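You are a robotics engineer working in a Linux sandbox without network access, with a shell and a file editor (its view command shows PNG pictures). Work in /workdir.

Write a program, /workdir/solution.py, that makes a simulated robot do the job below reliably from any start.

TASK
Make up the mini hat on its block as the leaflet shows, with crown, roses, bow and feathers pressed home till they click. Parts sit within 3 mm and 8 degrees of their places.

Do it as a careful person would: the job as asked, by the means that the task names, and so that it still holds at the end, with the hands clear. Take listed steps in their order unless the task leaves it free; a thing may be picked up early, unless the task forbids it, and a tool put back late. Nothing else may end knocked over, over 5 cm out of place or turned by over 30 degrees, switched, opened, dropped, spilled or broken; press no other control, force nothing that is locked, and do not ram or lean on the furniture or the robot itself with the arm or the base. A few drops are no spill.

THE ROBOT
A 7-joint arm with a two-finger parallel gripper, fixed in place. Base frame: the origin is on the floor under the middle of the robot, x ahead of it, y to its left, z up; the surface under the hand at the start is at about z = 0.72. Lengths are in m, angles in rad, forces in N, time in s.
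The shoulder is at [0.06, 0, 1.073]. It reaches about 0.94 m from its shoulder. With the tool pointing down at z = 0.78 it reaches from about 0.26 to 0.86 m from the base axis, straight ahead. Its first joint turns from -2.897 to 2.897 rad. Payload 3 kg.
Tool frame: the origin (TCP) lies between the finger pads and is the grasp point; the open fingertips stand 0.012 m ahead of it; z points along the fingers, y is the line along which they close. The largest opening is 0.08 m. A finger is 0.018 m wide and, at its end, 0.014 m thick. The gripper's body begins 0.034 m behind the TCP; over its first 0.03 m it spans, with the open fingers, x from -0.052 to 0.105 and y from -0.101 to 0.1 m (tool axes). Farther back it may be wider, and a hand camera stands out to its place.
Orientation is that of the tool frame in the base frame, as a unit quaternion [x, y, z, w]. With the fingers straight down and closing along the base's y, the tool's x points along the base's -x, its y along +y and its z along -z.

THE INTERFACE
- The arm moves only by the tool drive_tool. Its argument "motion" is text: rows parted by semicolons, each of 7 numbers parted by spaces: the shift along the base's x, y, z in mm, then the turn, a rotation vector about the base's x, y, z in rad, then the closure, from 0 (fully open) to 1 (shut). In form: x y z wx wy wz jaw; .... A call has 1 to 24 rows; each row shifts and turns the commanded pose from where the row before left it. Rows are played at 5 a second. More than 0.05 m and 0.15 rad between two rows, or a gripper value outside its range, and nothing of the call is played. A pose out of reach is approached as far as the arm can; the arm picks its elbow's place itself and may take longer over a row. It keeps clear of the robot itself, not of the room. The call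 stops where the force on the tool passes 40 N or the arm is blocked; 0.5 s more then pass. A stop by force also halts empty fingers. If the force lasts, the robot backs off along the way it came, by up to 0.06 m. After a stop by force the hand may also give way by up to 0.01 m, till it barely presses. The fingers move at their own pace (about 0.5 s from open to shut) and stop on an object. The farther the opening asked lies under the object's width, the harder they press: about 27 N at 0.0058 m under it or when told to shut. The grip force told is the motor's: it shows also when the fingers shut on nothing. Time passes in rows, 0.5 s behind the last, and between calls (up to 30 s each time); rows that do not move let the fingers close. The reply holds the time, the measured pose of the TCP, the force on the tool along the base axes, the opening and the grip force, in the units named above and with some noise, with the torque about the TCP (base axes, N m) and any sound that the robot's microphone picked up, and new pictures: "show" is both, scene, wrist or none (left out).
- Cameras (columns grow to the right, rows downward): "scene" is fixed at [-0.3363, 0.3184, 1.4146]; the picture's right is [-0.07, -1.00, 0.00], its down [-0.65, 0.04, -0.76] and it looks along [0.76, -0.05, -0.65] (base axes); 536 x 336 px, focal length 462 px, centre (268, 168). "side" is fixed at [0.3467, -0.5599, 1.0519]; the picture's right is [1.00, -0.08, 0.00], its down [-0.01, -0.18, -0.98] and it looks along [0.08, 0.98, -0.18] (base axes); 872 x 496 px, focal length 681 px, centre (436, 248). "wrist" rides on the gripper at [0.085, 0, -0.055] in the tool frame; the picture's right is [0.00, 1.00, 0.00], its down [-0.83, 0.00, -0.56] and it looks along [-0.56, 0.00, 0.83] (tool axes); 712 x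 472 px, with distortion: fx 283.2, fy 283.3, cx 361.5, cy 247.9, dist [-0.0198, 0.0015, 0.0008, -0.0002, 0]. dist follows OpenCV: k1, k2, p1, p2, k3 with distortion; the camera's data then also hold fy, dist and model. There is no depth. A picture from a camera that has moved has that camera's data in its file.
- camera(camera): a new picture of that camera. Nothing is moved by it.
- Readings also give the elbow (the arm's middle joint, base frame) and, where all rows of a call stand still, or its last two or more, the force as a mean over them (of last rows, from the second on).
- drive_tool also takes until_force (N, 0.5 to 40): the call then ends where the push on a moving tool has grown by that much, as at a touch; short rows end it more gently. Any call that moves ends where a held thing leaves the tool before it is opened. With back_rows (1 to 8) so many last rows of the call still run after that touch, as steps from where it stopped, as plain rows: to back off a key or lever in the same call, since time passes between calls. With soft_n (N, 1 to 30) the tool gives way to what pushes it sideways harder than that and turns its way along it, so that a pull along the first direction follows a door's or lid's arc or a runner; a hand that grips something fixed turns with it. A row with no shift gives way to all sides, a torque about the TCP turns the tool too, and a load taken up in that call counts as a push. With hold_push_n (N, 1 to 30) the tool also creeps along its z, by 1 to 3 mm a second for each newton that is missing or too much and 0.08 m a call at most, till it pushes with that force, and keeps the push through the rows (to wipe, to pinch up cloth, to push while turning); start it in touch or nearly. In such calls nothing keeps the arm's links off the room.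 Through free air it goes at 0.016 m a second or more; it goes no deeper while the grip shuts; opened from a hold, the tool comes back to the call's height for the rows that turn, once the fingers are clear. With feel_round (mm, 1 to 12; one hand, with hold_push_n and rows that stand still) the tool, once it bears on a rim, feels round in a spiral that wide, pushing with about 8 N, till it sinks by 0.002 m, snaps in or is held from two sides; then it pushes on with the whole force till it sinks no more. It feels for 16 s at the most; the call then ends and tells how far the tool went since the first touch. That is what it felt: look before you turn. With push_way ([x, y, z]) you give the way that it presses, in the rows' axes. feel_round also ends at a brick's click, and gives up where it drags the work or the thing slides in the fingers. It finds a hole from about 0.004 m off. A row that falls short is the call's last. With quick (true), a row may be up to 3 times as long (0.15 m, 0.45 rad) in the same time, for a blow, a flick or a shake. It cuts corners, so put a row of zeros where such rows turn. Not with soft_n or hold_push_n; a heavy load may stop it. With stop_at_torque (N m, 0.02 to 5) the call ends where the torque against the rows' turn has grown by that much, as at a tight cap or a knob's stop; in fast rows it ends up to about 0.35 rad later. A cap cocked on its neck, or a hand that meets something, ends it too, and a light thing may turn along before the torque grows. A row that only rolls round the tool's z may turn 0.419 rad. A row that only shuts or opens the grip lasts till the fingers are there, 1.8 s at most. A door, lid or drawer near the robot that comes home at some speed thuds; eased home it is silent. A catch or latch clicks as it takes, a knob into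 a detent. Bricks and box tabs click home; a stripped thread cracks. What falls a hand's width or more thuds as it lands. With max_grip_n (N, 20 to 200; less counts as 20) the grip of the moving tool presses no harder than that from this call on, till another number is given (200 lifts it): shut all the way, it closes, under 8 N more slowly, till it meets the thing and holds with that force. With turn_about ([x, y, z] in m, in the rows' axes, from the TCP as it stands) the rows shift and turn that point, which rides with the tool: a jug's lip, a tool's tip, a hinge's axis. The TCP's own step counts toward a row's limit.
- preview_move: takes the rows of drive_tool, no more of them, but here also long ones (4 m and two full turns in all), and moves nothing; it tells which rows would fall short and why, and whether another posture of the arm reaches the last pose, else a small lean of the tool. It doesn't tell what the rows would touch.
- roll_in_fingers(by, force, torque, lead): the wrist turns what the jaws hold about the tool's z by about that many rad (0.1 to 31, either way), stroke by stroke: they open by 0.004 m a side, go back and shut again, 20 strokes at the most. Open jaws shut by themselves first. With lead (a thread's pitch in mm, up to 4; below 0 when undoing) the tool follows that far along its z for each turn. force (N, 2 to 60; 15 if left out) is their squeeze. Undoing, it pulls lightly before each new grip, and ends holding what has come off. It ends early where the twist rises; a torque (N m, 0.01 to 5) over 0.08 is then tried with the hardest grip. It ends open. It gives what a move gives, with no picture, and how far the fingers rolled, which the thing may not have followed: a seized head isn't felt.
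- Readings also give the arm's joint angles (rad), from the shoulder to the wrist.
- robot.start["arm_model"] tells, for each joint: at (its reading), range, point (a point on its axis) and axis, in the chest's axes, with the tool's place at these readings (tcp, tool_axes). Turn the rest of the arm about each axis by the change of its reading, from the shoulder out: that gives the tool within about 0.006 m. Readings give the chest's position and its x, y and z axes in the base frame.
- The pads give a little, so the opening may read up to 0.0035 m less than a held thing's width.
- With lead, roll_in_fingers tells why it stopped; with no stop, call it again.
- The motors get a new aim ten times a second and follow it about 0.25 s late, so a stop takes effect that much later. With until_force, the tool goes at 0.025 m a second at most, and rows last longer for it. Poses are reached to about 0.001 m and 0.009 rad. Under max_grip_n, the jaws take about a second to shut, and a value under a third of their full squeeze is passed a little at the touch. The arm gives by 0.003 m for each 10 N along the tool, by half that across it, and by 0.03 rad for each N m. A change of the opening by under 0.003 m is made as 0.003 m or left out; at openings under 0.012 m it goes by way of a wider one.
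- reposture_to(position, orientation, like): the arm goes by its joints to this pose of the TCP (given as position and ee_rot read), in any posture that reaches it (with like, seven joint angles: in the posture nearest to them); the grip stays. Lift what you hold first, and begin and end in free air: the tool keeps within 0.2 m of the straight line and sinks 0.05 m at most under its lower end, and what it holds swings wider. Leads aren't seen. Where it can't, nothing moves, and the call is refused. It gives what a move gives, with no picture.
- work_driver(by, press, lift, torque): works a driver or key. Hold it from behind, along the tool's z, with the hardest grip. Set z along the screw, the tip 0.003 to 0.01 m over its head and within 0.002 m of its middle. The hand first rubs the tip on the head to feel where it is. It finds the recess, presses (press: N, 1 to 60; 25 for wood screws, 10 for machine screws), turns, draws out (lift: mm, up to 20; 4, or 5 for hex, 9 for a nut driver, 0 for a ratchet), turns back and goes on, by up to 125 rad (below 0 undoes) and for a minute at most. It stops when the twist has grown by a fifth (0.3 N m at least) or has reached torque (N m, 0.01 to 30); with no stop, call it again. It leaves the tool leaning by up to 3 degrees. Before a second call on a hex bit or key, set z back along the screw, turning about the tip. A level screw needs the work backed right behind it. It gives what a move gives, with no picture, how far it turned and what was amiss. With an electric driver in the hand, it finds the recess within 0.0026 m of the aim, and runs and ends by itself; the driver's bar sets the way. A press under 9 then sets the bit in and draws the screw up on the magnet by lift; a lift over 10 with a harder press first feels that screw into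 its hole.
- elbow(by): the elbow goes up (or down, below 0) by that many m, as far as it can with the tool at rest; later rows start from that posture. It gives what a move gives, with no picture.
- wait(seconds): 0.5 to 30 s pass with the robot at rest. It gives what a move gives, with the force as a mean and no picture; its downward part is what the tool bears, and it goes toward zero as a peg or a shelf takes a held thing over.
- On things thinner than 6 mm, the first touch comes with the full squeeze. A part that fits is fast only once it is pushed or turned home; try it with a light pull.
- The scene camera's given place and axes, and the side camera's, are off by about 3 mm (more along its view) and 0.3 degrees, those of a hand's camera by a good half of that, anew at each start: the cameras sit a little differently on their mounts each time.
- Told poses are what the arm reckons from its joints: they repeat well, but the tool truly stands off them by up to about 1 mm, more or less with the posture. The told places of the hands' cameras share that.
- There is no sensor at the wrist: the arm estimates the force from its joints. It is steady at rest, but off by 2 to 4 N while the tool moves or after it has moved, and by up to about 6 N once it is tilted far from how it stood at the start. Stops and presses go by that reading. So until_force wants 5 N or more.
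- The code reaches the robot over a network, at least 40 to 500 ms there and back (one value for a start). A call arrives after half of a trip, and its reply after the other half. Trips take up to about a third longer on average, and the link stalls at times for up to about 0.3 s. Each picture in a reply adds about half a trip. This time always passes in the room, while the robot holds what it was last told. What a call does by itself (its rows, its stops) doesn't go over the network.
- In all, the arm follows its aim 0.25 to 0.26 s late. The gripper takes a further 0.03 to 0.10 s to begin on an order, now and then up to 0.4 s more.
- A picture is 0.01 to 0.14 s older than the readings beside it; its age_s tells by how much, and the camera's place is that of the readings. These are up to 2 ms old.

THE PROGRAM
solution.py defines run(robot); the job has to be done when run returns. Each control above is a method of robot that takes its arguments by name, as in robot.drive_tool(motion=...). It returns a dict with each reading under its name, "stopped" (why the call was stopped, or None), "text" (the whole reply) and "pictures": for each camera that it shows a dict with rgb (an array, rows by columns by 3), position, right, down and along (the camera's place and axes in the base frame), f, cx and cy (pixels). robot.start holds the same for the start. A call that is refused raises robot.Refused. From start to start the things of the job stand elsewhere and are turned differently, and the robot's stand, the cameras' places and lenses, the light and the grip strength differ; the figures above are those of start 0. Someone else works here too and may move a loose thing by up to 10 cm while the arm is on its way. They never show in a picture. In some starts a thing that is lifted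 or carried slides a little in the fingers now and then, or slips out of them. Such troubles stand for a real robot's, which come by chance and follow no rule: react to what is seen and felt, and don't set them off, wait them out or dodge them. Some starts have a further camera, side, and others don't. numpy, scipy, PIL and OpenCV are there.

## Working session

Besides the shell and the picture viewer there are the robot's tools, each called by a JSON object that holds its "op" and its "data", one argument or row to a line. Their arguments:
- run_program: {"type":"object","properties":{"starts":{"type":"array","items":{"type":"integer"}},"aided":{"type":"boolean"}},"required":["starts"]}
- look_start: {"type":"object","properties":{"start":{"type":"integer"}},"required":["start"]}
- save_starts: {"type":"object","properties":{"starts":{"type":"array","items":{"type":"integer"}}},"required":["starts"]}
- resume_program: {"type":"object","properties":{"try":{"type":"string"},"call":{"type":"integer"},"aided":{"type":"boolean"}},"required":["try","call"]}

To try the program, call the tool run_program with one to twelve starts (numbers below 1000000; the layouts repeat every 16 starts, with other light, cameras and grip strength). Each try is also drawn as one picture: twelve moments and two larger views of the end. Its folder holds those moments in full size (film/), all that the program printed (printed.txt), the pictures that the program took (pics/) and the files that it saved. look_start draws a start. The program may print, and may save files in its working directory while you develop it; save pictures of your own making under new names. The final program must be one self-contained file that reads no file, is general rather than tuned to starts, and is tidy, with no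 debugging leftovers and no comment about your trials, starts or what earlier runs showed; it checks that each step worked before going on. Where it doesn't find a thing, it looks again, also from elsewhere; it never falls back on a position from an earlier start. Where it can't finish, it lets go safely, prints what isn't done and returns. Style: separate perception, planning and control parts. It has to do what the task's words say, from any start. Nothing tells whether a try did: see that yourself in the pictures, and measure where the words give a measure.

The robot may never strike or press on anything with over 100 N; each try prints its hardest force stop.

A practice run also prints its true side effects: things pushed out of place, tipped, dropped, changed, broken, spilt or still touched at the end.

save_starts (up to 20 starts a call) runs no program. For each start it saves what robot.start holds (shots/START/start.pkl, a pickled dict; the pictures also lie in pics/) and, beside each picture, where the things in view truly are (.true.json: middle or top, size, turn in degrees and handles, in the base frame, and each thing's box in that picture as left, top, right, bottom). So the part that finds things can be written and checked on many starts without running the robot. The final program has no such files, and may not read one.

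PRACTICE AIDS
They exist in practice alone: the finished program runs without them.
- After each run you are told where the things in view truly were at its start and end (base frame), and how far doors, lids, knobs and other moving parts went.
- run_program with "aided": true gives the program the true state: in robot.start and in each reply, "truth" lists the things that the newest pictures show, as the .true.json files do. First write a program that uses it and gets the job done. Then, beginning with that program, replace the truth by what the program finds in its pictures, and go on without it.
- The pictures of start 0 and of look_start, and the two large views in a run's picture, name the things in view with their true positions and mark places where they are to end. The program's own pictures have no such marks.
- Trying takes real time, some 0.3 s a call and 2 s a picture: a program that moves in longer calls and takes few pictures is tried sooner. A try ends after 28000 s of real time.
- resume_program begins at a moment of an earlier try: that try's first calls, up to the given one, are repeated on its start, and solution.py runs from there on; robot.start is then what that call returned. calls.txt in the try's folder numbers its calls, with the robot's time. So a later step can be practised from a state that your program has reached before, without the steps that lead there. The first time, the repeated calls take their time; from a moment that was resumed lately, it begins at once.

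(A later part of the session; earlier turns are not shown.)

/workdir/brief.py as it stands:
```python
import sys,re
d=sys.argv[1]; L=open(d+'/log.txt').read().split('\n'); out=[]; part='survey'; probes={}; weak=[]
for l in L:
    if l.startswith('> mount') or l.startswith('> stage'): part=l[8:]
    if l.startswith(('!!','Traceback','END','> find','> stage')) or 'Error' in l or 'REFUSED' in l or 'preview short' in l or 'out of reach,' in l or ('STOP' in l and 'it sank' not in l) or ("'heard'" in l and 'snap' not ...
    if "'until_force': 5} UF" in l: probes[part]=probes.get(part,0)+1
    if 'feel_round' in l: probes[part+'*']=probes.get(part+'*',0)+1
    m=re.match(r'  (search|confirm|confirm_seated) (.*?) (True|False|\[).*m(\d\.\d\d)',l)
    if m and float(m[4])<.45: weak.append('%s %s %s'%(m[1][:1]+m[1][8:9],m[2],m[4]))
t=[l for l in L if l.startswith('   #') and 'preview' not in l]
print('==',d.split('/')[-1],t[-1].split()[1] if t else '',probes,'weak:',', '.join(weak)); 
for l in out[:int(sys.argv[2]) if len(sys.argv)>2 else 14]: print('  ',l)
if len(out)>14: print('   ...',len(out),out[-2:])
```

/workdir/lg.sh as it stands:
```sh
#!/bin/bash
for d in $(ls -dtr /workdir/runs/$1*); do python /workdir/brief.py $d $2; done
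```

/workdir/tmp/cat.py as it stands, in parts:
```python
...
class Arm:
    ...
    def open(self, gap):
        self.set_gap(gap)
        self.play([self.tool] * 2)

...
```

{"op": "run_program", "data": {
  "starts": [36,42,46,47,37,43],
  "aided": true
}}

```text
start 36: the program ran to its end; ended at 545 s after 312 calls; force stops 0; side effects: none; picture: runs/033_start36/film.png
truly, at the start (base frame, m): hat block middle [0.362, 0.442, 0.749], turned 82.0 degrees; straw hat brim middle [0.155, 0.55, 0.729], turned -90.0 degrees; hat band middle [0.257, 0.692, 0.726], turned -168.0 degrees; pearl hatpin middle [0.551, 0.194, 0.725], turned -65.0 degrees; straw hat crown middle [0.287, 0.317, 0.743], turned -145.0 degrees; hat feather middle [0.542, 0.384, 0.799], turned -41.0 degrees; hat rose middle [0.464, 0.213, 0.769], turned -41.0 degrees; hat rose middle [0.458, 0.298, 0.769], turned -41.0 degrees; hat rose middle [0.419, 0.253, 0.769], turned -41.0 degrees; hat bow middle [0.503, 0.259, 0.768], turned -41.0 degrees; hat feather middle [0.587, 0.345, 0.799], turned -41.0 degrees; little balloon middle [-0.032, 0.689, 0.763], turned -45.0 degrees; little balloon middle [0.011, 0.732, 0.763], turned -45.0 degrees; little balloon middle [0.053, 0.774, 0.763], turned -45.0 degrees; brass pole middle [-0.076, 0.733, 0.788], turned -45.0 degrees; little balloon middle [0.095, 0.817, 0.763], turned -45.0 degrees
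truly, at the end (base frame, m): hat block middle [0.362, 0.442, 0.749], turned 82.0 degrees; straw hat brim middle [0.361, 0.442, 0.757], turned -79.0 degrees; hat band middle [0.362, 0.442, 0.759], turned 157.0 degrees; pearl hatpin middle [0.361, 0.441, 0.79], turned 116.0 degrees; straw hat crown middle [0.361, 0.442, 0.775], turned 166.0 degrees; hat feather middle [0.384, 0.482, 0.798], turned -79.0 degrees; hat rose middle [0.339, 0.489, 0.767], turned -79.0 degrees; hat rose middle [0.311, 0.454, 0.767], turned -79.0 degrees; hat rose middle [0.319, 0.411, 0.767], turned -79.0 degrees; hat bow middle [0.358, 0.39, 0.766], turned -81.0 degrees; hat feather middle [0.4, 0.399, 0.798], turned -79.0 degrees; mini hat leaflet middle [0.571, 0.596, 0.853], turned -45.0 degrees; trimmings block middle [0.499, 0.3, 0.742], turned -41.0 degrees
The hat is made up.

start 42: the program ran to its end; ended at 483 s after 305 calls; force stops 0; side effects: none; picture: runs/033_start42/film.png
truly, at the start (base frame, m): hat block middle [0.229, 0.363, 0.749], turned 42.0 degrees; straw hat brim middle [0.075, 0.528, 0.729], turned 62.0 degrees; hat band middle [0.185, 0.644, 0.726], turned -71.0 degrees; pearl hatpin middle [0.411, 0.524, 0.725], turned -145.0 degrees; straw hat crown middle [0.367, 0.452, 0.743], turned -118.0 degrees; hat feather middle [0.456, 0.407, 0.799], turned -46.0 degrees; hat rose middle [0.362, 0.244, 0.769], turned -46.0 degrees; hat rose middle [0.364, 0.329, 0.769], turned -46.0 degrees; hat rose middle [0.321, 0.288, 0.769], turned -46.0 degrees; hat bow middle [0.406, 0.286, 0.768], turned -46.0 degrees; hat feather middle [0.498, 0.363, 0.799], turned -46.0 degrees; trimmings block middle [0.407, 0.328, 0.742], turned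 -46.0 degrees; mini hat leaflet middle [0.425, 0.688, 0.853], turned -44.0 degrees
truly, at the end (base frame, m): hat block middle [0.229, 0.363, 0.749], turned 42.0 degrees; straw hat brim middle [0.228, 0.362, 0.757], turned 19.0 degrees; hat band middle [0.228, 0.362, 0.759], turned -157.0 degrees; pearl hatpin middle [0.229, 0.362, 0.79], turned -129.0 degrees; straw hat crown middle [0.228, 0.362, 0.775], turned -173.0 degrees; hat feather middle [0.185, 0.379, 0.798], turned 19.0 degrees; hat rose middle [0.185, 0.333, 0.767], turned 20.0 degrees; hat rose middle [0.223, 0.31, 0.767], turned 19.0 degrees; hat rose middle [0.265, 0.325, 0.767], turned 19.0 degrees; hat bow middle [0.28, 0.366, 0.766], turned -161.0 degrees; hat feather middle [0.265, 0.407, 0.798], turned 20.0 degrees; trimmings block middle [0.406, 0.326, 0.742], turned -47.0 degrees; mini hat leaflet middle [0.425, 0.688, 0.853], turned -44.0 degrees
The hat is made up.

start 46: the program ran to its end; ended at 545 s after 308 calls; force stops 0; side effects: none; picture: runs/033_start46/film.png
truly, at the start (base frame, m): hat block middle [0.582, 0.368, 0.749], turned -116.0 degrees; straw hat brim middle [0.355, 0.467, 0.729], turned -43.0 degrees; hat band middle [0.522, 0.527, 0.726], turned 48.0 degrees; pearl hatpin middle [0.816, 0.162, 0.725], turned 176.0 degrees; straw hat crown middle [0.732, 0.395, 0.743], turned 149.0 degrees; hat feather middle [0.745, 0.253, 0.799], turned -48.0 degrees; hat rose middle [0.647, 0.093, 0.769], turned -48.0 degrees; hat rose middle [0.651, 0.178, 0.769], turned -48.0 degrees; hat rose middle [0.607, 0.138, 0.769], turned -48.0 degrees; hat bow middle [0.692, 0.134, 0.768], turned -48.0 degrees; hat feather middle [0.785, 0.209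, 0.799], turned -48.0 degrees; trimmings block middle [0.694, 0.176, 0.742], turned -48.0 degrees
truly, at the end (base frame, m): hat block middle [0.582, 0.368, 0.749], turned -116.0 degrees; straw hat brim middle [0.582, 0.367, 0.757], turned -100.0 degrees; hat band middle [0.582, 0.366, 0.759], turned 68.0 degrees; pearl hatpin middle [0.582, 0.367, 0.79], turned 95.0 degrees; straw hat crown middle [0.582, 0.367, 0.775], turned -133.0 degrees; hat feather middle [0.603, 0.313, 0.798], turned -99.0 degrees; hat rose middle [0.578, 0.419, 0.767], turned -101.0 degrees; hat rose middle [0.54, 0.397, 0.767], turned -75.0 degrees; hat rose middle [0.532, 0.354, 0.767], turned -101.0 degrees; hat bow middle [0.56, 0.32, 0.766], turned -100.0 degrees; hat feather middle [0.618, 0.396, 0.798], turned -99.0 degrees; mini hat leaflet middle [0.756, 0.572, 0.853], turned -45.0 degrees; trimmings block middle [0.692, 0.175, 0.742], turned -48.0 degrees
The hat is made up.

start 47: the program ran to its end; ended at 485 s after 293 calls; force stops 0; side effects: none; picture: runs/033_start47/film.png
truly, at the start (base frame, m): hat block middle [0.39, 0.35, 0.749], turned 140.0 degrees; straw hat brim middle [0.202, 0.482, 0.729], turned -122.0 degrees; hat band middle [0.22, 0.705, 0.726], turned -167.0 degrees; pearl hatpin middle [0.545, 0.435, 0.725], turned -122.0 degrees; straw hat crown middle [0.337, 0.591, 0.743], turned -47.0 degrees; hat feather middle [0.575, 0.305, 0.799], turned -59.0 degrees; hat rose middle [0.448, 0.167, 0.769], turned -59.0 degrees; hat rose middle [0.469, 0.249, 0.769], turned -59.0 degrees; hat rose middle [0.418, 0.218, 0.769], turned -59.0 degrees; hat bow middle [0.5, 0.198, 0.768], turned -59.0 degrees; hat feather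 middle [0.606, 0.253, 0.799], turned -59.0 degrees; trimmings block middle [0.51, 0.239, 0.742], turned -59.0 degrees
truly, at the end (base frame, m): hat block middle [0.388, 0.347, 0.749], turned 141.0 degrees; straw hat brim middle [0.388, 0.347, 0.757], turned -86.0 degrees; hat band middle [0.39, 0.347, 0.759], turned 161.0 degrees; pearl hatpin middle [0.388, 0.346, 0.79], turned 92.0 degrees; straw hat crown middle [0.388, 0.347, 0.775], turned -86.0 degrees; hat feather middle [0.416, 0.384, 0.798], turned -85.0 degrees; hat rose middle [0.372, 0.396, 0.767], turned -86.0 degrees; hat rose middle [0.34, 0.366, 0.767], turned -86.0 degrees; hat rose middle [0.343, 0.322, 0.767], turned -86.0 degrees; hat bow middle [0.378, 0.296, 0.766], turned -85.0 degrees; hat feather middle [0.421, 0.299, 0.798], turned -87.0 degrees; trimmings block middle [0.509, 0.239, 0.742], turned -59.0 degrees; mini hat leaflet middle [0.601, 0.589, 0.853], turned -43.0 degrees
The hat is made up.

start 37: the program ran to its end; ended at 496 s after 311 calls; force stops 0; side effects: none; picture: runs/033_start37/film.png
truly, at the start (base frame, m): hat block middle [0.194, 0.453, 0.749], turned 126.0 degrees; straw hat brim middle [-0.032, 0.419, 0.729], turned 19.0 degrees; hat band middle [0.022, 0.6, 0.726], turned 105.0 degrees; pearl hatpin middle [0.308, 0.378, 0.725], turned -28.0 degrees; straw hat crown middle [0.249, 0.596, 0.743], turned 56.0 degrees; hat feather middle [0.361, 0.625, 0.799], turned 22.0 degrees; hat rose middle [0.476, 0.477, 0.769], turned 22.0 degrees; hat rose middle [0.398, 0.511, 0.769], turned 22.0 degrees; hat rose middle [0.42, 0.455, 0.769], turned 22.0 degrees; hat bow middle [0.454, 0.533, 0.768], turned 22.0 degrees; hat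 feather middle [0.416, 0.647, 0.799], turned 22.0 degrees; little balloon middle [-0.26, 0.415, 0.763], turned 0.0 degrees; little balloon middle [-0.26, 0.475, 0.763], turned 0.0 degrees; little balloon middle [-0.26, 0.535, 0.763], turned 0.0 degrees; little balloon middle [-0.26, 0.595, 0.763], turned 0.0 degrees; brass pole middle [-0.322, 0.415, 0.788], turned 0.0 degrees
truly, at the end (base frame, m): hat block middle [0.194, 0.453, 0.749], turned 126.0 degrees; straw hat brim middle [0.194, 0.452, 0.757], turned -63.0 degrees; hat band middle [0.194, 0.452, 0.759], turned 102.0 degrees; pearl hatpin middle [0.194, 0.452, 0.79], turned 132.0 degrees; straw hat crown middle [0.194, 0.452, 0.775], turned 23.0 degrees; hat feather middle [0.204, 0.497, 0.798], turned -63.0 degrees; hat rose middle [0.159, 0.491, 0.767], turned -63.0 degrees; hat rose middle [0.142, 0.45, 0.767], turned -63.0 degrees; hat rose middle [0.162, 0.411, 0.767], turned -63.0 degrees; hat bow middle [0.205, 0.401, 0.766], turned 120.0 degrees; hat feather middle [0.243, 0.422, 0.798], turned -63.0 degrees; trimmings block middle [0.414, 0.549, 0.742], turned 22.0 degrees; mini hat leaflet middle [0.18, 0.789, 0.853], turned 0.0 degrees
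The hat is made up.

start 43: the program ran to its end; ended at 515 s after 300 calls; force stops 0; side effects: none; picture: runs/033_start43/film.png
truly, at the start (base frame, m): hat block middle [0.431, 0.328, 0.749], turned -75.0 degrees; straw hat brim middle [0.295, 0.498, 0.729], turned -51.0 degrees; hat band middle [0.527, 0.515, 0.726], turned 125.0 degrees; pearl hatpin middle [0.714, 0.362, 0.725], turned -97.0 degrees; straw hat crown middle [0.282, 0.684, 0.743], turned 74.0 degrees; hat feather middle [0.645, 0.294, 0.799], turned -36.0 degrees; hat rose middle [0.581, 0.118, 0.769], turned -36.0 degrees; hat rose middle [0.568, 0.202, 0.769], turned -36.0 degrees; hat rose middle [0.533, 0.154, 0.769], turned -36.0 degrees; hat bow middle [0.617, 0.167, 0.768], turned -36.0 degrees; hat feather middle [0.694, 0.259, 0.799], turned -36.0 degrees; trimmings block middle [0.61, 0.208, 0.742], turned -36.0 degrees; mini hat leaflet middle [0.65, 0.607, 0.853], turned -45.0 degrees
truly, at the end (base frame, m): hat block middle [0.429, 0.329, 0.749], turned -74.0 degrees; straw hat brim middle [0.43, 0.328, 0.757], turned -91.0 degrees; hat band middle [0.43, 0.327, 0.759], turned 166.0 degrees; pearl hatpin middle [0.43, 0.328, 0.79], turned 87.0 degrees; straw hat crown middle [0.43, 0.328, 0.775], turned 76.0 degrees; hat feather middle [0.46, 0.363, 0.798], turned -92.0 degrees; hat rose middle [0.417, 0.379, 0.767], turned -91.0 degrees; hat rose middle [0.383, 0.351, 0.767], turned -91.0 degrees; hat rose middle [0.382, 0.307, 0.767], turned -91.0 degrees; hat bow middle [0.416, 0.278, 0.766], turned -91.0 degrees; hat feather middle [0.459, 0.278, 0.798], turned -93.0 degrees; trimmings block middle [0.61, 0.209, 0.742], turned -36.0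 degrees; mini hat leaflet middle [0.65, 0.607, 0.853], turned -45.0 degrees
The hat is made up.
```

```bash
cd /workdir; ./lg.sh 033 8 | cut -c1-260
```

```text
== 033_start37 495s {'bow': 1} weak: c right feather 0.33
   #4 preview short: row 3, 4 (row 3: the arm would meet the robot's body; short by 0.034 m and 0.279 rad; another posture of the arm reaches the last pose)
   REFUSED reposture_to it found no way there; nothing moved
   REFUSED reposture_to it found no way there; nothing moved
   REFUSED reposture_to it found no way there; nothing moved
   REFUSED reposture_to it found no way there; nothing moved
   REFUSED reposture_to it found no way there; nothing moved
   REFUSED reposture_to it found no way there; nothing moved
   REFUSED reposture_to it found no way there; nothing moved
   ... 21 ['!! The hat is made up.', 'END cpu 70s views 59 calls 311']
== 033_start42 483s {'pin': 2} weak: cs right feather 0.44, c pin 0.36
   > stage pin
   > stage pin
   !! The hat is made up.
   END cpu 92s views 65 calls 305
== 033_start47 485s {'band*': 1} weak: c right feather 0.36, cs pin 0.39
   > stage pin
   !! The hat is made up.
   END cpu 80s views 62 calls 293
== 033_start46 545s {'pin': 1} weak: c left feather 0.31, cs right feather 0.42, cs pin 0.20
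   > stage pin
   !! The hat is made up.
   END cpu 77s views 64 calls 308
== 033_start36 544s {'bow': 1, 'pin': 3} weak: c right feather 0.29, cs right feather 0.40, cs pin 0.18
   > stage pin
   !! The hat is made up.
   END cpu 78s views 64 calls 312
== 033_start43 515s {'band*': 1, 'pin': 1} weak: cs right feather 0.39
   > stage pin
   !! The hat is made up.
   END cpu 76s views 62 calls 300
```

```bash
cd /workdir && grep -h "plan pink" runs/033_start46/log.txt | cut -c1-170; grep -h "confirm_seated pin" runs/033_*/log.txt runs/026_*/log.txt| cut -c18-170; cat > tmp/sl.py <<'E'
import re,glob,sys,numpy as np
for f in sum((sorted(glob.glob(f'runs/{p}*/log.txt')) for p in sys.argv[1:]),[]):
    for l in open(f):
        m=re.match(r'  held (.*?) m([\d.]+).*?; m([\d.]+)\S* \S+ \S+ d\[(.*?)\] r\[(.*?)\];(.*)',l)
        if m and float(m[3])>float(m[2])+.08 and (np.abs(np.array(m[4].split(),float)).max()>1.5 or np.abs(np.array(m[5].split(),float)).max()>5) or 'slipped' in l or (m and max(float(m[2]),float(m[3]))<.3): print(f[5:-8],*(m.groups() if m else [l.strip()]))
E
python tmp/sl.py 021 024 026 033 | cut -c1-150 | head -30; grep -n "REFUSED" -B1 runs/033_start37/log.txt | grep -v REFUSED | cut -c1-110 | head; grep -o " q[-0-9.]*" runs/033_start37/log.txt | sort -t q -k2 -n | sed -n '1p;$p'
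```

```text
  plan pink rose cost 0.5 h[ 0.  0. 11.] grip [0. 0. 6.] at [651.2 177.8 781.2 y26 l0] to [538.7 396.5 779.1 y-49 l0] (1.1s)
pink rose True [311.4 455.3 761.4 y-78.9 t0.3] off [ 0.2 -0.6 -0.7] m0.55(s0.56 c0.98 n56) err(0.4 -0.8 -0.6) true y-79 t0 (0.1s)
pin False [360.3 441.3 808.0 y10.4 t0.4] off [-1.6 -0.6  0.1] m0.18(s0.60 c0.08 n42) err(-0.8 0.3 0.5) true y116 t0 (0.1s)
pin True [360.6 441.6 807.9 y10.4 t0.4] off [-1.3 -0.2 -0.1] m0.63(s0.75 c0.72 n54) err(-0.5 0.6 0.4) true y116 t0 (0.2s)
pink rose True [141.0 449.5 762.0 y-61.2 t0.3] off [ 0.1 -0.4 -0.5] m0.62(s0.63 c0.97 n56) err(-0.0 -0.5 -0.0) true y-62 t0 (0.1s)
pin True [193.4 452.1 807.4 y27.5 t0.1] off [-0.1 -0.1 -0.6] m0.65(s0.91 c0.51 n33) err(-0.5 0.1 -0.1) true y132 t0 (0.1s)
pink rose True [223.3 309.3 764.3 y19.1 t0.5] off [ 0.4 -0.9  1.9] m0.68(s0.70 c0.95 n55) err(0.3 -1.7 2.3) true y19 t0 (0.1s)
pin True [228.7 361.7 807.6 y124.5 t0.1] off [ 0.2 -0.5 -0.5] m0.50(s0.80 c0.39 n37) err(-0.3 -0.3 0.1) true y-129 t0 (0.1s)
pink rose True [382.1 350.0 763.3 y-91.3 t0.8] off [-1.  -0.6  1.1] m0.60(s0.61 c0.97 n58) err(-0.9 -0.9 1.3) true y-91 t0 (0.1s)
pin True [430.2 328.1 807.7 y-17.3 t0.4] off [-1.   0.4 -0.2] m0.69(s0.87 c0.62 n38) err(0.4 0.0 0.2) true y87 t0 (0.1s)
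pink rose True [538.4 396.8 762.9 y-100.0 t0.5] off [-0.4  0.4  0.9] m0.68(s0.69 c0.97 n58) err(-1.6 -0.2 0.9) true y-74 t0 (0.1s)
pin False [580.3 366.8 808.4 y-10.9 t0.6] off [-1.3  0.4  0.1] m0.20(s0.56 c0.13 n46) err(-1.5 -0.3 0.9) true y95 t0 (0.1s)
pin True [581.2 366.7 807.5 y-10.5 t0.6] off [-0.4  0.2 -0.7] m0.67(s0.80 c0.70 n54) err(-0.6 -0.5 0.1) true y95 t0 (0.2s)
pink rose True [339.2 364.8 763.1 y-85.0 t0.1] off [-0.8  0.1  0.5] m0.66(s0.68 c0.95 n55) err(-0.8 -0.3 1.1) true y-85 t0 (0.1s)
pin True [387.5 346.8 807.7 y-11.6 t0.3] off [-0.5  0.  -0.5] m0.39(s0.72 c0.29 n37) err(-0.4 0.7 0.2) true y92 t0 (0.1s)
pink rose True [264.7 474.4 763.3 y-73.8 t0.2] off [-0.3 -1.   1. ] m0.65(s0.67 c0.96 n56) err(-0.3 -0.7 1.3) true y-74 t0 (0.1s)
pin True [316.9 466.8 810.6 y0.1 t0.7] off [-0.3 -0.3  2.9] m0.25(s0.44 c0.32 n49) err(0.0 -0.4 3.1) true y105 t0 (0.1s)
pink rose True [381.1 354.3 763.0 y8.6 t0.1] off [ 0.5 -0.3  0.2] m0.62(s0.66 c0.89 n56) err(0.2 -0.7 1.0) true y8 t0 (0.1s)
pin True [395.0 405.4 807.2 y111.1 t0.9] off [-0.3  0.2 -0.6] m0.50(s0.81 c0.38 n36) err(-1.1 0.2 -0.3) true y-146 t0 (0.1s)
pink rose True [411.1 266.0 761.7 y-1.7 t0.5] off [ 0.3  0.3 -1.1] m0.55(s0.56 c0.94 n55) err(0.2 1.0 -0.3) true y-2 t0 (0.1s)
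pin True [434.8 311.7 807.5 y102.9 t0.4] off [ 0.5  0.1 -0.7] m0.51(s0.79 c0.42 n35) err(-0.3 0.7 0.0) true y-153 t0 (0.1s)
pink rose True [500.6 292.9 763.4 y-9.3 t0.1] off [ 0.6 -0.6  1. ] m0.59(s0.60 c0.96 n55) err(0.6 -0.1 1.4) true y-9 t0 (0.1s)
pin True [528.6 334.4 808.4 y96.5 t0.2] off [-0.  -1.9  0.4] m0.39(s0.69 c0.32 n44) err(0.5 0.4 0.9) true y-159 t0 (0.1s)
021_start0 brim 0.20 0.56 0.2 0.  3.7 -0.3  0.5  0.1  err(0.5 -1.1 0.0) true y-101 t0
021_start0 !! bow: it slipped out of the fingers
021_start0 bow 0.51 0.78 -1.6 -0.4  0.1  0.2 -3.8  1.3  err(0.1 0.1 -0.9) true y-47 t0
021_start2 red rose 0.38 0.64 -2.2 -0.   0.2 -3.2 -0.5 -0.1  err(-0.4 0.5 -1.1) true y-50 t4
021_start3 bow 0.59 0.86 -0.9 -0.4  0.3  0.4 -6.2  1.7  err(-1.0 2.9 -0.7) true y-42 t0
021_start3 pin 0.25 0.21 2.7 0.2 4.3 -0.3 -4.5  4.5  err(3.3 -2.8 -0.8) true y126 t88
024_start10 bow 0.66 0.83 -1.6 -0.1  1.2  0.  -2.7 -0.4  err(0.8 -0.0 -1.4) true y-161 t1
024_start5 pin 0.45 0.54 -1.8  0.  -0.6  0.2 -3.9 -0.5  err(1.4 -1.2 0.7) true y-21 t83
026_start24 pin 0.59 0.71 -2.6  0.   1.6 -0.2 -0.8  0.3  err(-1.3 1.3 -2.3) true y-149 t82
026_start29 bow 0.73 0.82 -1.6 -0.1  1.2  0.1 -2.  -0.1  err(0.9 0.0 -1.0) true y171 t0
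026_start29 pin 0.16 0.39 1.8 0.1 1.7  -1.8 -13.4   5.9  err(6.1 3.5 -4.5) true y-175 t85
033_start36 bow 0.63 0.82 -0.7  0.4  1.8 -0.4 -1.7 -1.8  err(-1.0 -0.2 -2.0) true y-41 t0
033_start37 bow 0.73 0.88 -1.4 -0.3  1.6  0.  -0.3  2.5  err(0.2 0.5 -1.7) true y118 t2
033_start42 brim 0.21 0.53 0.1 0.1 4.2 -0.3 -0.5  2.9  err(0.4 -0.3 0.4) true y17 t1
033_start46 crown 0.18 0.24 -0.2 -0.1  2.6 -0.1  2.1 -0.1  err(-0.2 -0.3 24.2) true y147 t0
10-   #8 10s [-155.8 395.0 1059.8 y-0 l0] F [-1.2, -0.5, 0.6] g80.0 q-0.43    
--
48-   #53 49s [-189.5 456.1 1060.1 y-0 l28] F [-1.1, 0.2, -0.5] g80.0 q-0.44    
--
61-   #60 69s [-189.5 456.1 1060.1 y-0 l28] F [-1.1, 0.3, -0.5] g80.0 q-0.44    
 q-1.36
 q0.49
```

```bash
cd /workdir && ls && wc -l src/* && cat mk.sh && cat lg.sh
```

```text
__pycache__
base.py
brief.py
dev.py
dump.py
ed.py
geo.py
lg.sh
mk.sh
mont.py
par.sh
pics
runs
sh.py
shots
solution.py
src
start0
tmp
   129 src/00_head.py
   174 src/10_models.py
   184 src/20_views.py
   118 src/30_fit.py
   298 src/40_search.py
   302 src/50_plan.py
   102 src/60_control.py
   319 src/70_job.py
    20 src/t_body.py
    34 src/t_dev.py
     9 src/t_hand.py
    18 src/t_phys1.py
    22 src/t_phys2.py
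    18 src/t_phys3.py
    13 src/t_phys4.py
    22 src/t_pin5.py
    14 src/t_post.py
    21 src/t_reach.py
    23 src/t_reach2.py
     8 src/t_stuck.py
    19 src/t_stuck2.py
    21 src/t_survey.py
    81 src/z_trace.py
  1969 total
#!/bin/bash
cd /workdir; cat src/[0-9]*.py > solution.py; [ "$1" = clean ] || cat src/z_trace.py >> solution.py; python -m py_compile solution.py
#!/bin/bash
for d in $(ls -dtr /workdir/runs/$1*); do python /workdir/brief.py $d $2; done
```

```bash
cd /workdir && cat src/00_head.py src/10_models.py
```

```text
"""Makes up the mini hat on its block, in the order of the leaflet.

Sections: poses and part models, perception, planning, control, the job.
Lengths are in m, angles in rad, poses are 4x4 matrices in the base frame.
"""
import copy
from contextlib import suppress
from dataclasses import dataclass, field

import cv2
import numpy as np
from scipy.ndimage import gaussian_filter1d, minimum_filter1d
from scipy.spatial import ConvexHull, cKDTree
from scipy.spatial.transform import Rotation

MM = 0.001
DEG = np.pi / 180
TABLE_Z = 0.72
UP = np.array([0.0, 0.0, 1.0])
SHOULDER = np.array([0.06, 0.0, 1.073])
FINGERS_DOWN = np.diag([-1.0, 1.0, -1.0])


class Trouble(Exception):
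    """A step did not work out."""


class Missed(Trouble):
    """The held part has not gone into its place."""


class Hopeless(Exception):
    """Trying again would not help."""


# ======================================================================================
# Poses
# ======================================================================================

def turn(vector):
    return Rotation.from_rotvec(vector).as_matrix()


def rotvec(matrix):
    return Rotation.from_matrix(matrix).as_rotvec()


def pose(position=(0, 0, 0), axes=None):
    result = np.eye(4)
    result[:3, 3] = position
    if axes is not None:
        result[:3, :3] = axes
    return result


def upright(position, yaw=0.0):
    return pose(position, turn(UP * yaw))


def inverse(frame):
    return pose(-frame[:3, 3] @ frame[:3, :3], frame[:3, :3].T)


def apply(frame, points):
    return np.asarray(points) @ frame[:3, :3].T + frame[:3, 3]


def shifted(frame, shift):
    return pose(frame[:3, 3] + shift, frame[:3, :3])


def unit(vector):
    return vector / np.maximum(np.linalg.norm(vector, axis=-1, keepdims=True), 1e-12)


def heading(angle):
    return np.array([np.cos(angle), np.sin(angle), 0.0])


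def wrap(angle, low=-np.pi):
    return (angle - low) % (2 * np.pi) + low


def swing(start, end):
    """Rotation vector of the shortest turn from one direction to another."""
    normal = np.cross(start, end)
    return unit(normal) * np.arctan2(np.linalg.norm(normal), start @ end)


def near(frame, other, distance, angle):
    return (np.linalg.norm((frame - other)[:3, 3]) < distance
            and np.linalg.norm(rotvec(frame[:3, :3] @ other[:3, :3].T)) < angle)


def yaw_of(frame):
    axes = turn(swing(frame[:3, 2], UP)) @ frame[:3, :3]
    return np.arctan2(axes[1, 0], axes[0, 0])


def tilt_of(frame):
    return np.arccos(np.clip(frame[2, 2], -1, 1))


def bearing(point):
    """Direction from the shoulder to a point, seen from above."""
    return np.arctan2(point[1] - SHOULDER[1], point[0] - SHOULDER[0])


def tool_axes(yaw, lean=(0, 0, 0)):
    """Fingers down, turned by yaw about the vertical, then leaned by a rotation vector."""
    return turn(lean) @ turn(UP * yaw) @ FINGERS_DOWN


def tool_angles(tool):
    """Inverse of tool_axes; the yaw is unwrapped to the range that the last joint covers."""
    lean = swing(-UP, tool[:3, 2])
    axes = turn(-lean) @ tool[:3, :3] @ FINGERS_DOWN
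    outward = bearing(tool[:3, 3])
    return outward + wrap(np.arctan2(axes[1, 0], axes[0, 0]) - outward, -2.355), lean


def glide(start, end, step, turn_step=0.135):
    """Tool poses after start up to end: a straight line that turns the way the wrist can."""
    (yaw0, lean0), (yaw1, lean1) = tool_angles(start), tool_angles(end)
    shift = end[:3, 3] - start[:3, 3]
    angle = np.hypot(yaw1 - yaw0, np.linalg.norm(lean1 - lean0))
    count = int(max(1, np.ceil(np.linalg.norm(shift) / step), np.ceil(angle / turn_step)))
    return [pose(start[:3, 3] + shift * s, tool_axes(yaw0 + (yaw1 - yaw0) * s, lean0 + (lean1 - lean0) * s))
            for s in np.arange(1, count + 1) / count]


# ======================================================================================
# Shapes of the parts and of the hand (given in mm, kept in m)
# ======================================================================================

class Piece:
    """A convex solid of one colour."""

    def __init__(self, colour, corners):
        self.colour = colour
        self.corners = np.array(corners, float) * MM
        self.hull = ConvexHull(self.corners)
        self.planes = np.unique(self.hull.equations.round(6), axis=0)
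        self.middle = self.corners.mean(0)
        self.radius = np.linalg.norm(self.corners - self.middle, axis=1).max()

    def entry(self, eye, ends, grow=0.0):
        """Share of the way from eye to each end at which the ray enters; inf where it misses."""
        result = np.full(len(ends), np.inf)
        near = np.linalg.norm(np.cross(unit(ends - eye), self.middle - eye), axis=1) < self.radius + 2 * grow
        height = self.planes[:, :3] @ eye + self.planes[:, 3] - grow
        rate = (ends[near] - eye) @ self.planes[:, :3].T + 1e-15
        crossing = -height / rate
        enter = np.where(rate < 0, crossing, 0).max(1)
        result[near] = np.where(enter < np.where(rate > 0, crossing, np.inf).min(1), enter, np.inf)
        return result

    def skin(self, spacing):
        """Points spread over the surface."""
        faces = self.corners[self.hull.simplices]
        areas = np.linalg.norm(np.cross(faces[:, 1] - faces[:, 0], faces[:, 2] - faces[:, 0]), axis=1) / 2
        faces = np.repeat(faces, np.ceil(5 * areas / spacing ** 2).astype(int), axis=0)
        weights = np.random.default_rng(0).dirichlet((1, 1, 1), len(faces))
        return np.vstack([self.corners, np.einsum('ij,ijk->ik', weights, faces)])


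@dataclass
class Handle:
    """A place where the fingers can close on a part."""
    middle: tuple
    width: float
    step: int = 15      # degrees between the closing lines that it offers; 180 on flat faces
    skew: int = 0       # for a part that lies on its side: degrees by which the closing line is off square to it
    slant: int = 0      # degrees by which the fingers had better be pitched
    cost: float = 0.0

    def __post_init__(self):
        self.middle, self.width = np.array(self.middle) * MM, self.width * MM


@dataclass(eq=False)
class Part:
    name: str
    pieces: list
    rings: list = field(default_factory=list)   # circles on top faces: x, y, z, radius
    handles: list = field(default_factory=list)
    rests: tuple = (0,)                         # ways of lying on the table: lean of z in degrees
    rest_axis: tuple = (0, 1, 0)                # the axis that it leans about
    period: float = 0.0                         # turn about z that leaves it unchanged; 0 if round
    lead: float = 0.0                           # how far it travels into or onto its seat
    drop: float = 0.0                           # how much of that it slides by its own weight
    clicks: bool = False

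    def __post_init__(self):
        self.corners = np.vstack([piece.corners for piece in self.pieces])
        self.middle = (self.corners.min(0) + self.corners.max(0)) / 2
        self.radius = np.linalg.norm(self.corners - self.middle, axis=1).max()
        spacing = 2.5 * MM if self.radius < 0.06 else 4 * MM
        self.skin = thinned(np.vstack([piece.skin(spacing) for piece in self.pieces]), spacing)


def thinned(points, spacing):
    """The first point of each cell of a grid."""
    return points[np.unique(np.floor(points / spacing), axis=0, return_index=True)[1]]


def circle(x, y, z, radius, count):
    angles = np.arange(count) * 2 * np.pi / count
    return np.c_[x + radius * np.cos(angles), y + radius * np.sin(angles), np.full(count, z)]


def lathe(colour, profile, x=0.0, y=0.0):
    sides = int(np.clip(8 * np.sqrt(max(radius for radius, _ in profile)), 12, 72))
    return Piece(colour, np.vstack([circle(x, y, z, radius, sides) for radius, z in profile]))


def box(colour, xs, ys, zs):
    return Piece(colour, [(x, y, z) for x in xs for y in ys for z in zs])


def tube(colour, inner, outer, height, count=24):
    angles = np.arange(count + 1) * 2 * np.pi / count
    return [Piece(colour, [heading(a) * r + UP * z for a in ends for r in (inner, outer) for z in (0, height)])
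            for ends in zip(angles, angles[1:])]


def stem():
    return lathe('green', [(1.2, -9), (1.8, -8), (1.8, 0)])


def make_rose(colour):
    bloom = lathe(colour, [(8.5, 3.5), (12.6, 7), (13.7, 14), (11.3, 16.8), (4.5, 19)])
    return Part(colour + ' rose', [bloom, lathe('green', [(4.5, 0), (5, 3.5)]), stem()],
                handles=[Handle((0, 0, 11), 27)], rests=(), lead=9 * MM, clicks=True)


def make_bow():
    sections = [(4, 2.9, 4.8, 12.4), (14, 5.5, 2.5, 16.6), (16.4, 4, 4.5, 15.5)]
    wings = [Piece('blue', [(side * x, y, z) for x, half, *zs in sections for y in (-half, half) for z in zs])
             for side in (-1, 1)]
    knot = lathe('blue', [(4, 0), (5.6, 3), (5.6, 13), (4, 16.3)])
    return Part('bow', [knot, *wings, stem()], handles=[Handle((0, 0, 9), 12, 180)], rests=(), period=np.pi, lead=9 * MM, clicks=True)


def make_feather(name):
    blades = [[(-2.5, 16), (2.2, 16), (-6.5, 30), (6.5, 30), (-8.2, 48), (13.6, 48)],
              [(-8.2, 48), (13.6, 48), (-6.3, 64), (20, 64), (0.7, 73), (22.8, 73), (8.7, 78), (21, 78), (16.5, 79.3)]]
    vane = [Piece('vane', [(x, y, z) for x, z in blade for y in (-0.2, 0.2)]) for blade in blades]
    ferrule = lathe('brass', [(5.5, 0), (5.5, 11.5), (5.2, 14.3), (3, 16.2)])
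    return Part(name, [ferrule, *vane, stem()], handles=[Handle((3, 0, 52), 3, 180), Handle((5, 0, 62), 3, 180, cost=0.4)],
                rests=(), period=2 * np.pi, lead=9 * MM, clicks=True)


SOCKETS = {name: heading(angle * DEG)[:2] * 52 for name, angle in (
    ('red rose', 195), ('pink rose', 245), ('yellow rose', 295), ('bow', 345),
    ('left feather', 145), ('right feather', 35))}
RACK_HOLES = [(x, y, 44) for x in (-30, 30) for y in (-90, -30, 30, 90)]

BLOCK = Part('block', [lathe('brown', [(62, 20.7), (62, 28)]), lathe('black', [(61.5, 0), (61.5, 8.4)]),
                       lathe('brown', [(17.5, 28), (17.5, 49), (12.5, 58)])], rings=[(0, 0, 58.1, 3.28)])
RACK = Part('rack', [box('wood', (-55, 55), (-115, 115), (0, 44))], period=np.pi)
BRIM = Part('brim', [lathe('straw', [(75.3, 3.4), (75.3, 3.6)]), lathe('any', [(80, 0), (80, 3.4)]),
                     lathe('straw', [(22, 3.5), (22, 15), (20.5, 18.4)]),
                     *[lathe('green', [(5.45, 3.5), (5.45, 14.3)], *at) for at in SOCKETS.values()]],
            rings=[(0, 0, 18.4, 18.1), *[(*at, 14.3, 2.37) for at in SOCKETS.values()]],
            handles=[Handle((0, 0, 11), 44), *[Handle((*at, 11.5), 11, cost=1.5) for at in SOCKETS.values()]], period=2 * np.pi, lead=30 * MM)
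# Pads that are upright on the crown's thin wall can wedge in it, so it is held aslant.
CROWN = Part('crown', [lathe('straw', [(25.5, 0), (25.5, 42.2), (22.2, 46)])],
             rings=[(0, 0, 46.1, 4.5), (0, 0, 46.1, 2.0)], handles=[Handle((0, 0, 31), 51, slant=18)], lead=26.5 * MM, clicks=True)
BAND = Part('band', tube('purple', 26.65, 29.3, 13.3), handles=[Handle((0, 0, 7), 58.5)], lead=45 * MM)
PIN = Part('pin', [lathe('pearl', [(4, -10), (6.3, -6), (7.5, -1), (7.3, 2.5), (5.8, 6.5), (3.5, 9), (1, 10)]),
                   lathe('steel', [(0.6, -45), (1.25, -44), (1.25, -10)])],
           handles=[Handle((0, 0, 0), 15 + abs(skew) / 30, 6, skew=skew, cost=(skew / 40) ** 2)
                    for skew in (0, 20, -20, 38, -38, 52, -52, 63, -63, 72, -72)],
           rests=(81.5,), lead=35 * MM, drop=5 * MM)
ROSES = [make_rose(colour) for colour in ('red', 'pink', 'yellow')]
BOW = make_bow()
FEATHERS = [make_feather(name) for name in ('left feather', 'right feather')]
TRIMMINGS = [*ROSES, BOW, *FEATHERS]


def seat_of(part):
    """The thing that a part goes on, and the part's pose there."""
    if part is BRIM:
        return BLOCK, pose(UP * 28 * MM)
    if part is PIN:
        return CROWN, pose(UP * 56 * MM)
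    if part in TRIMMINGS:
        return BRIM, pose(np.array([*SOCKETS[part.name], 14.3]) * MM)
    return BRIM, pose(UP * (3.5 if part is CROWN else 4) * MM)


def finger_boxes(gap):
    """Lowest and highest corners of the boxes round both fingers, in tool axes."""
    inner = gap / 2 / MM
    right = [((-9.5, inner, -8), (9.5, inner + 15.5, 12.5)), ((-11, inner + 1, -34), (11, inner + 27, -8))]
    left = [((low[0], -high[1], low[2]), (high[0], -low[1], high[2])) for low, high in right]
    return np.array(right + left) * MM


BODY_BOXES = np.array([((-22, -102, -60), (22, 102, -34)), ((-29, -104, -130), (29, 104, -60)),
                       ((-52, -22, -100), (-22, 22, -47)), ((22, -17, -110), (108, 17, -48)),
                       ((-60, -60, -290), (60, 60, -110))]) * MM
```

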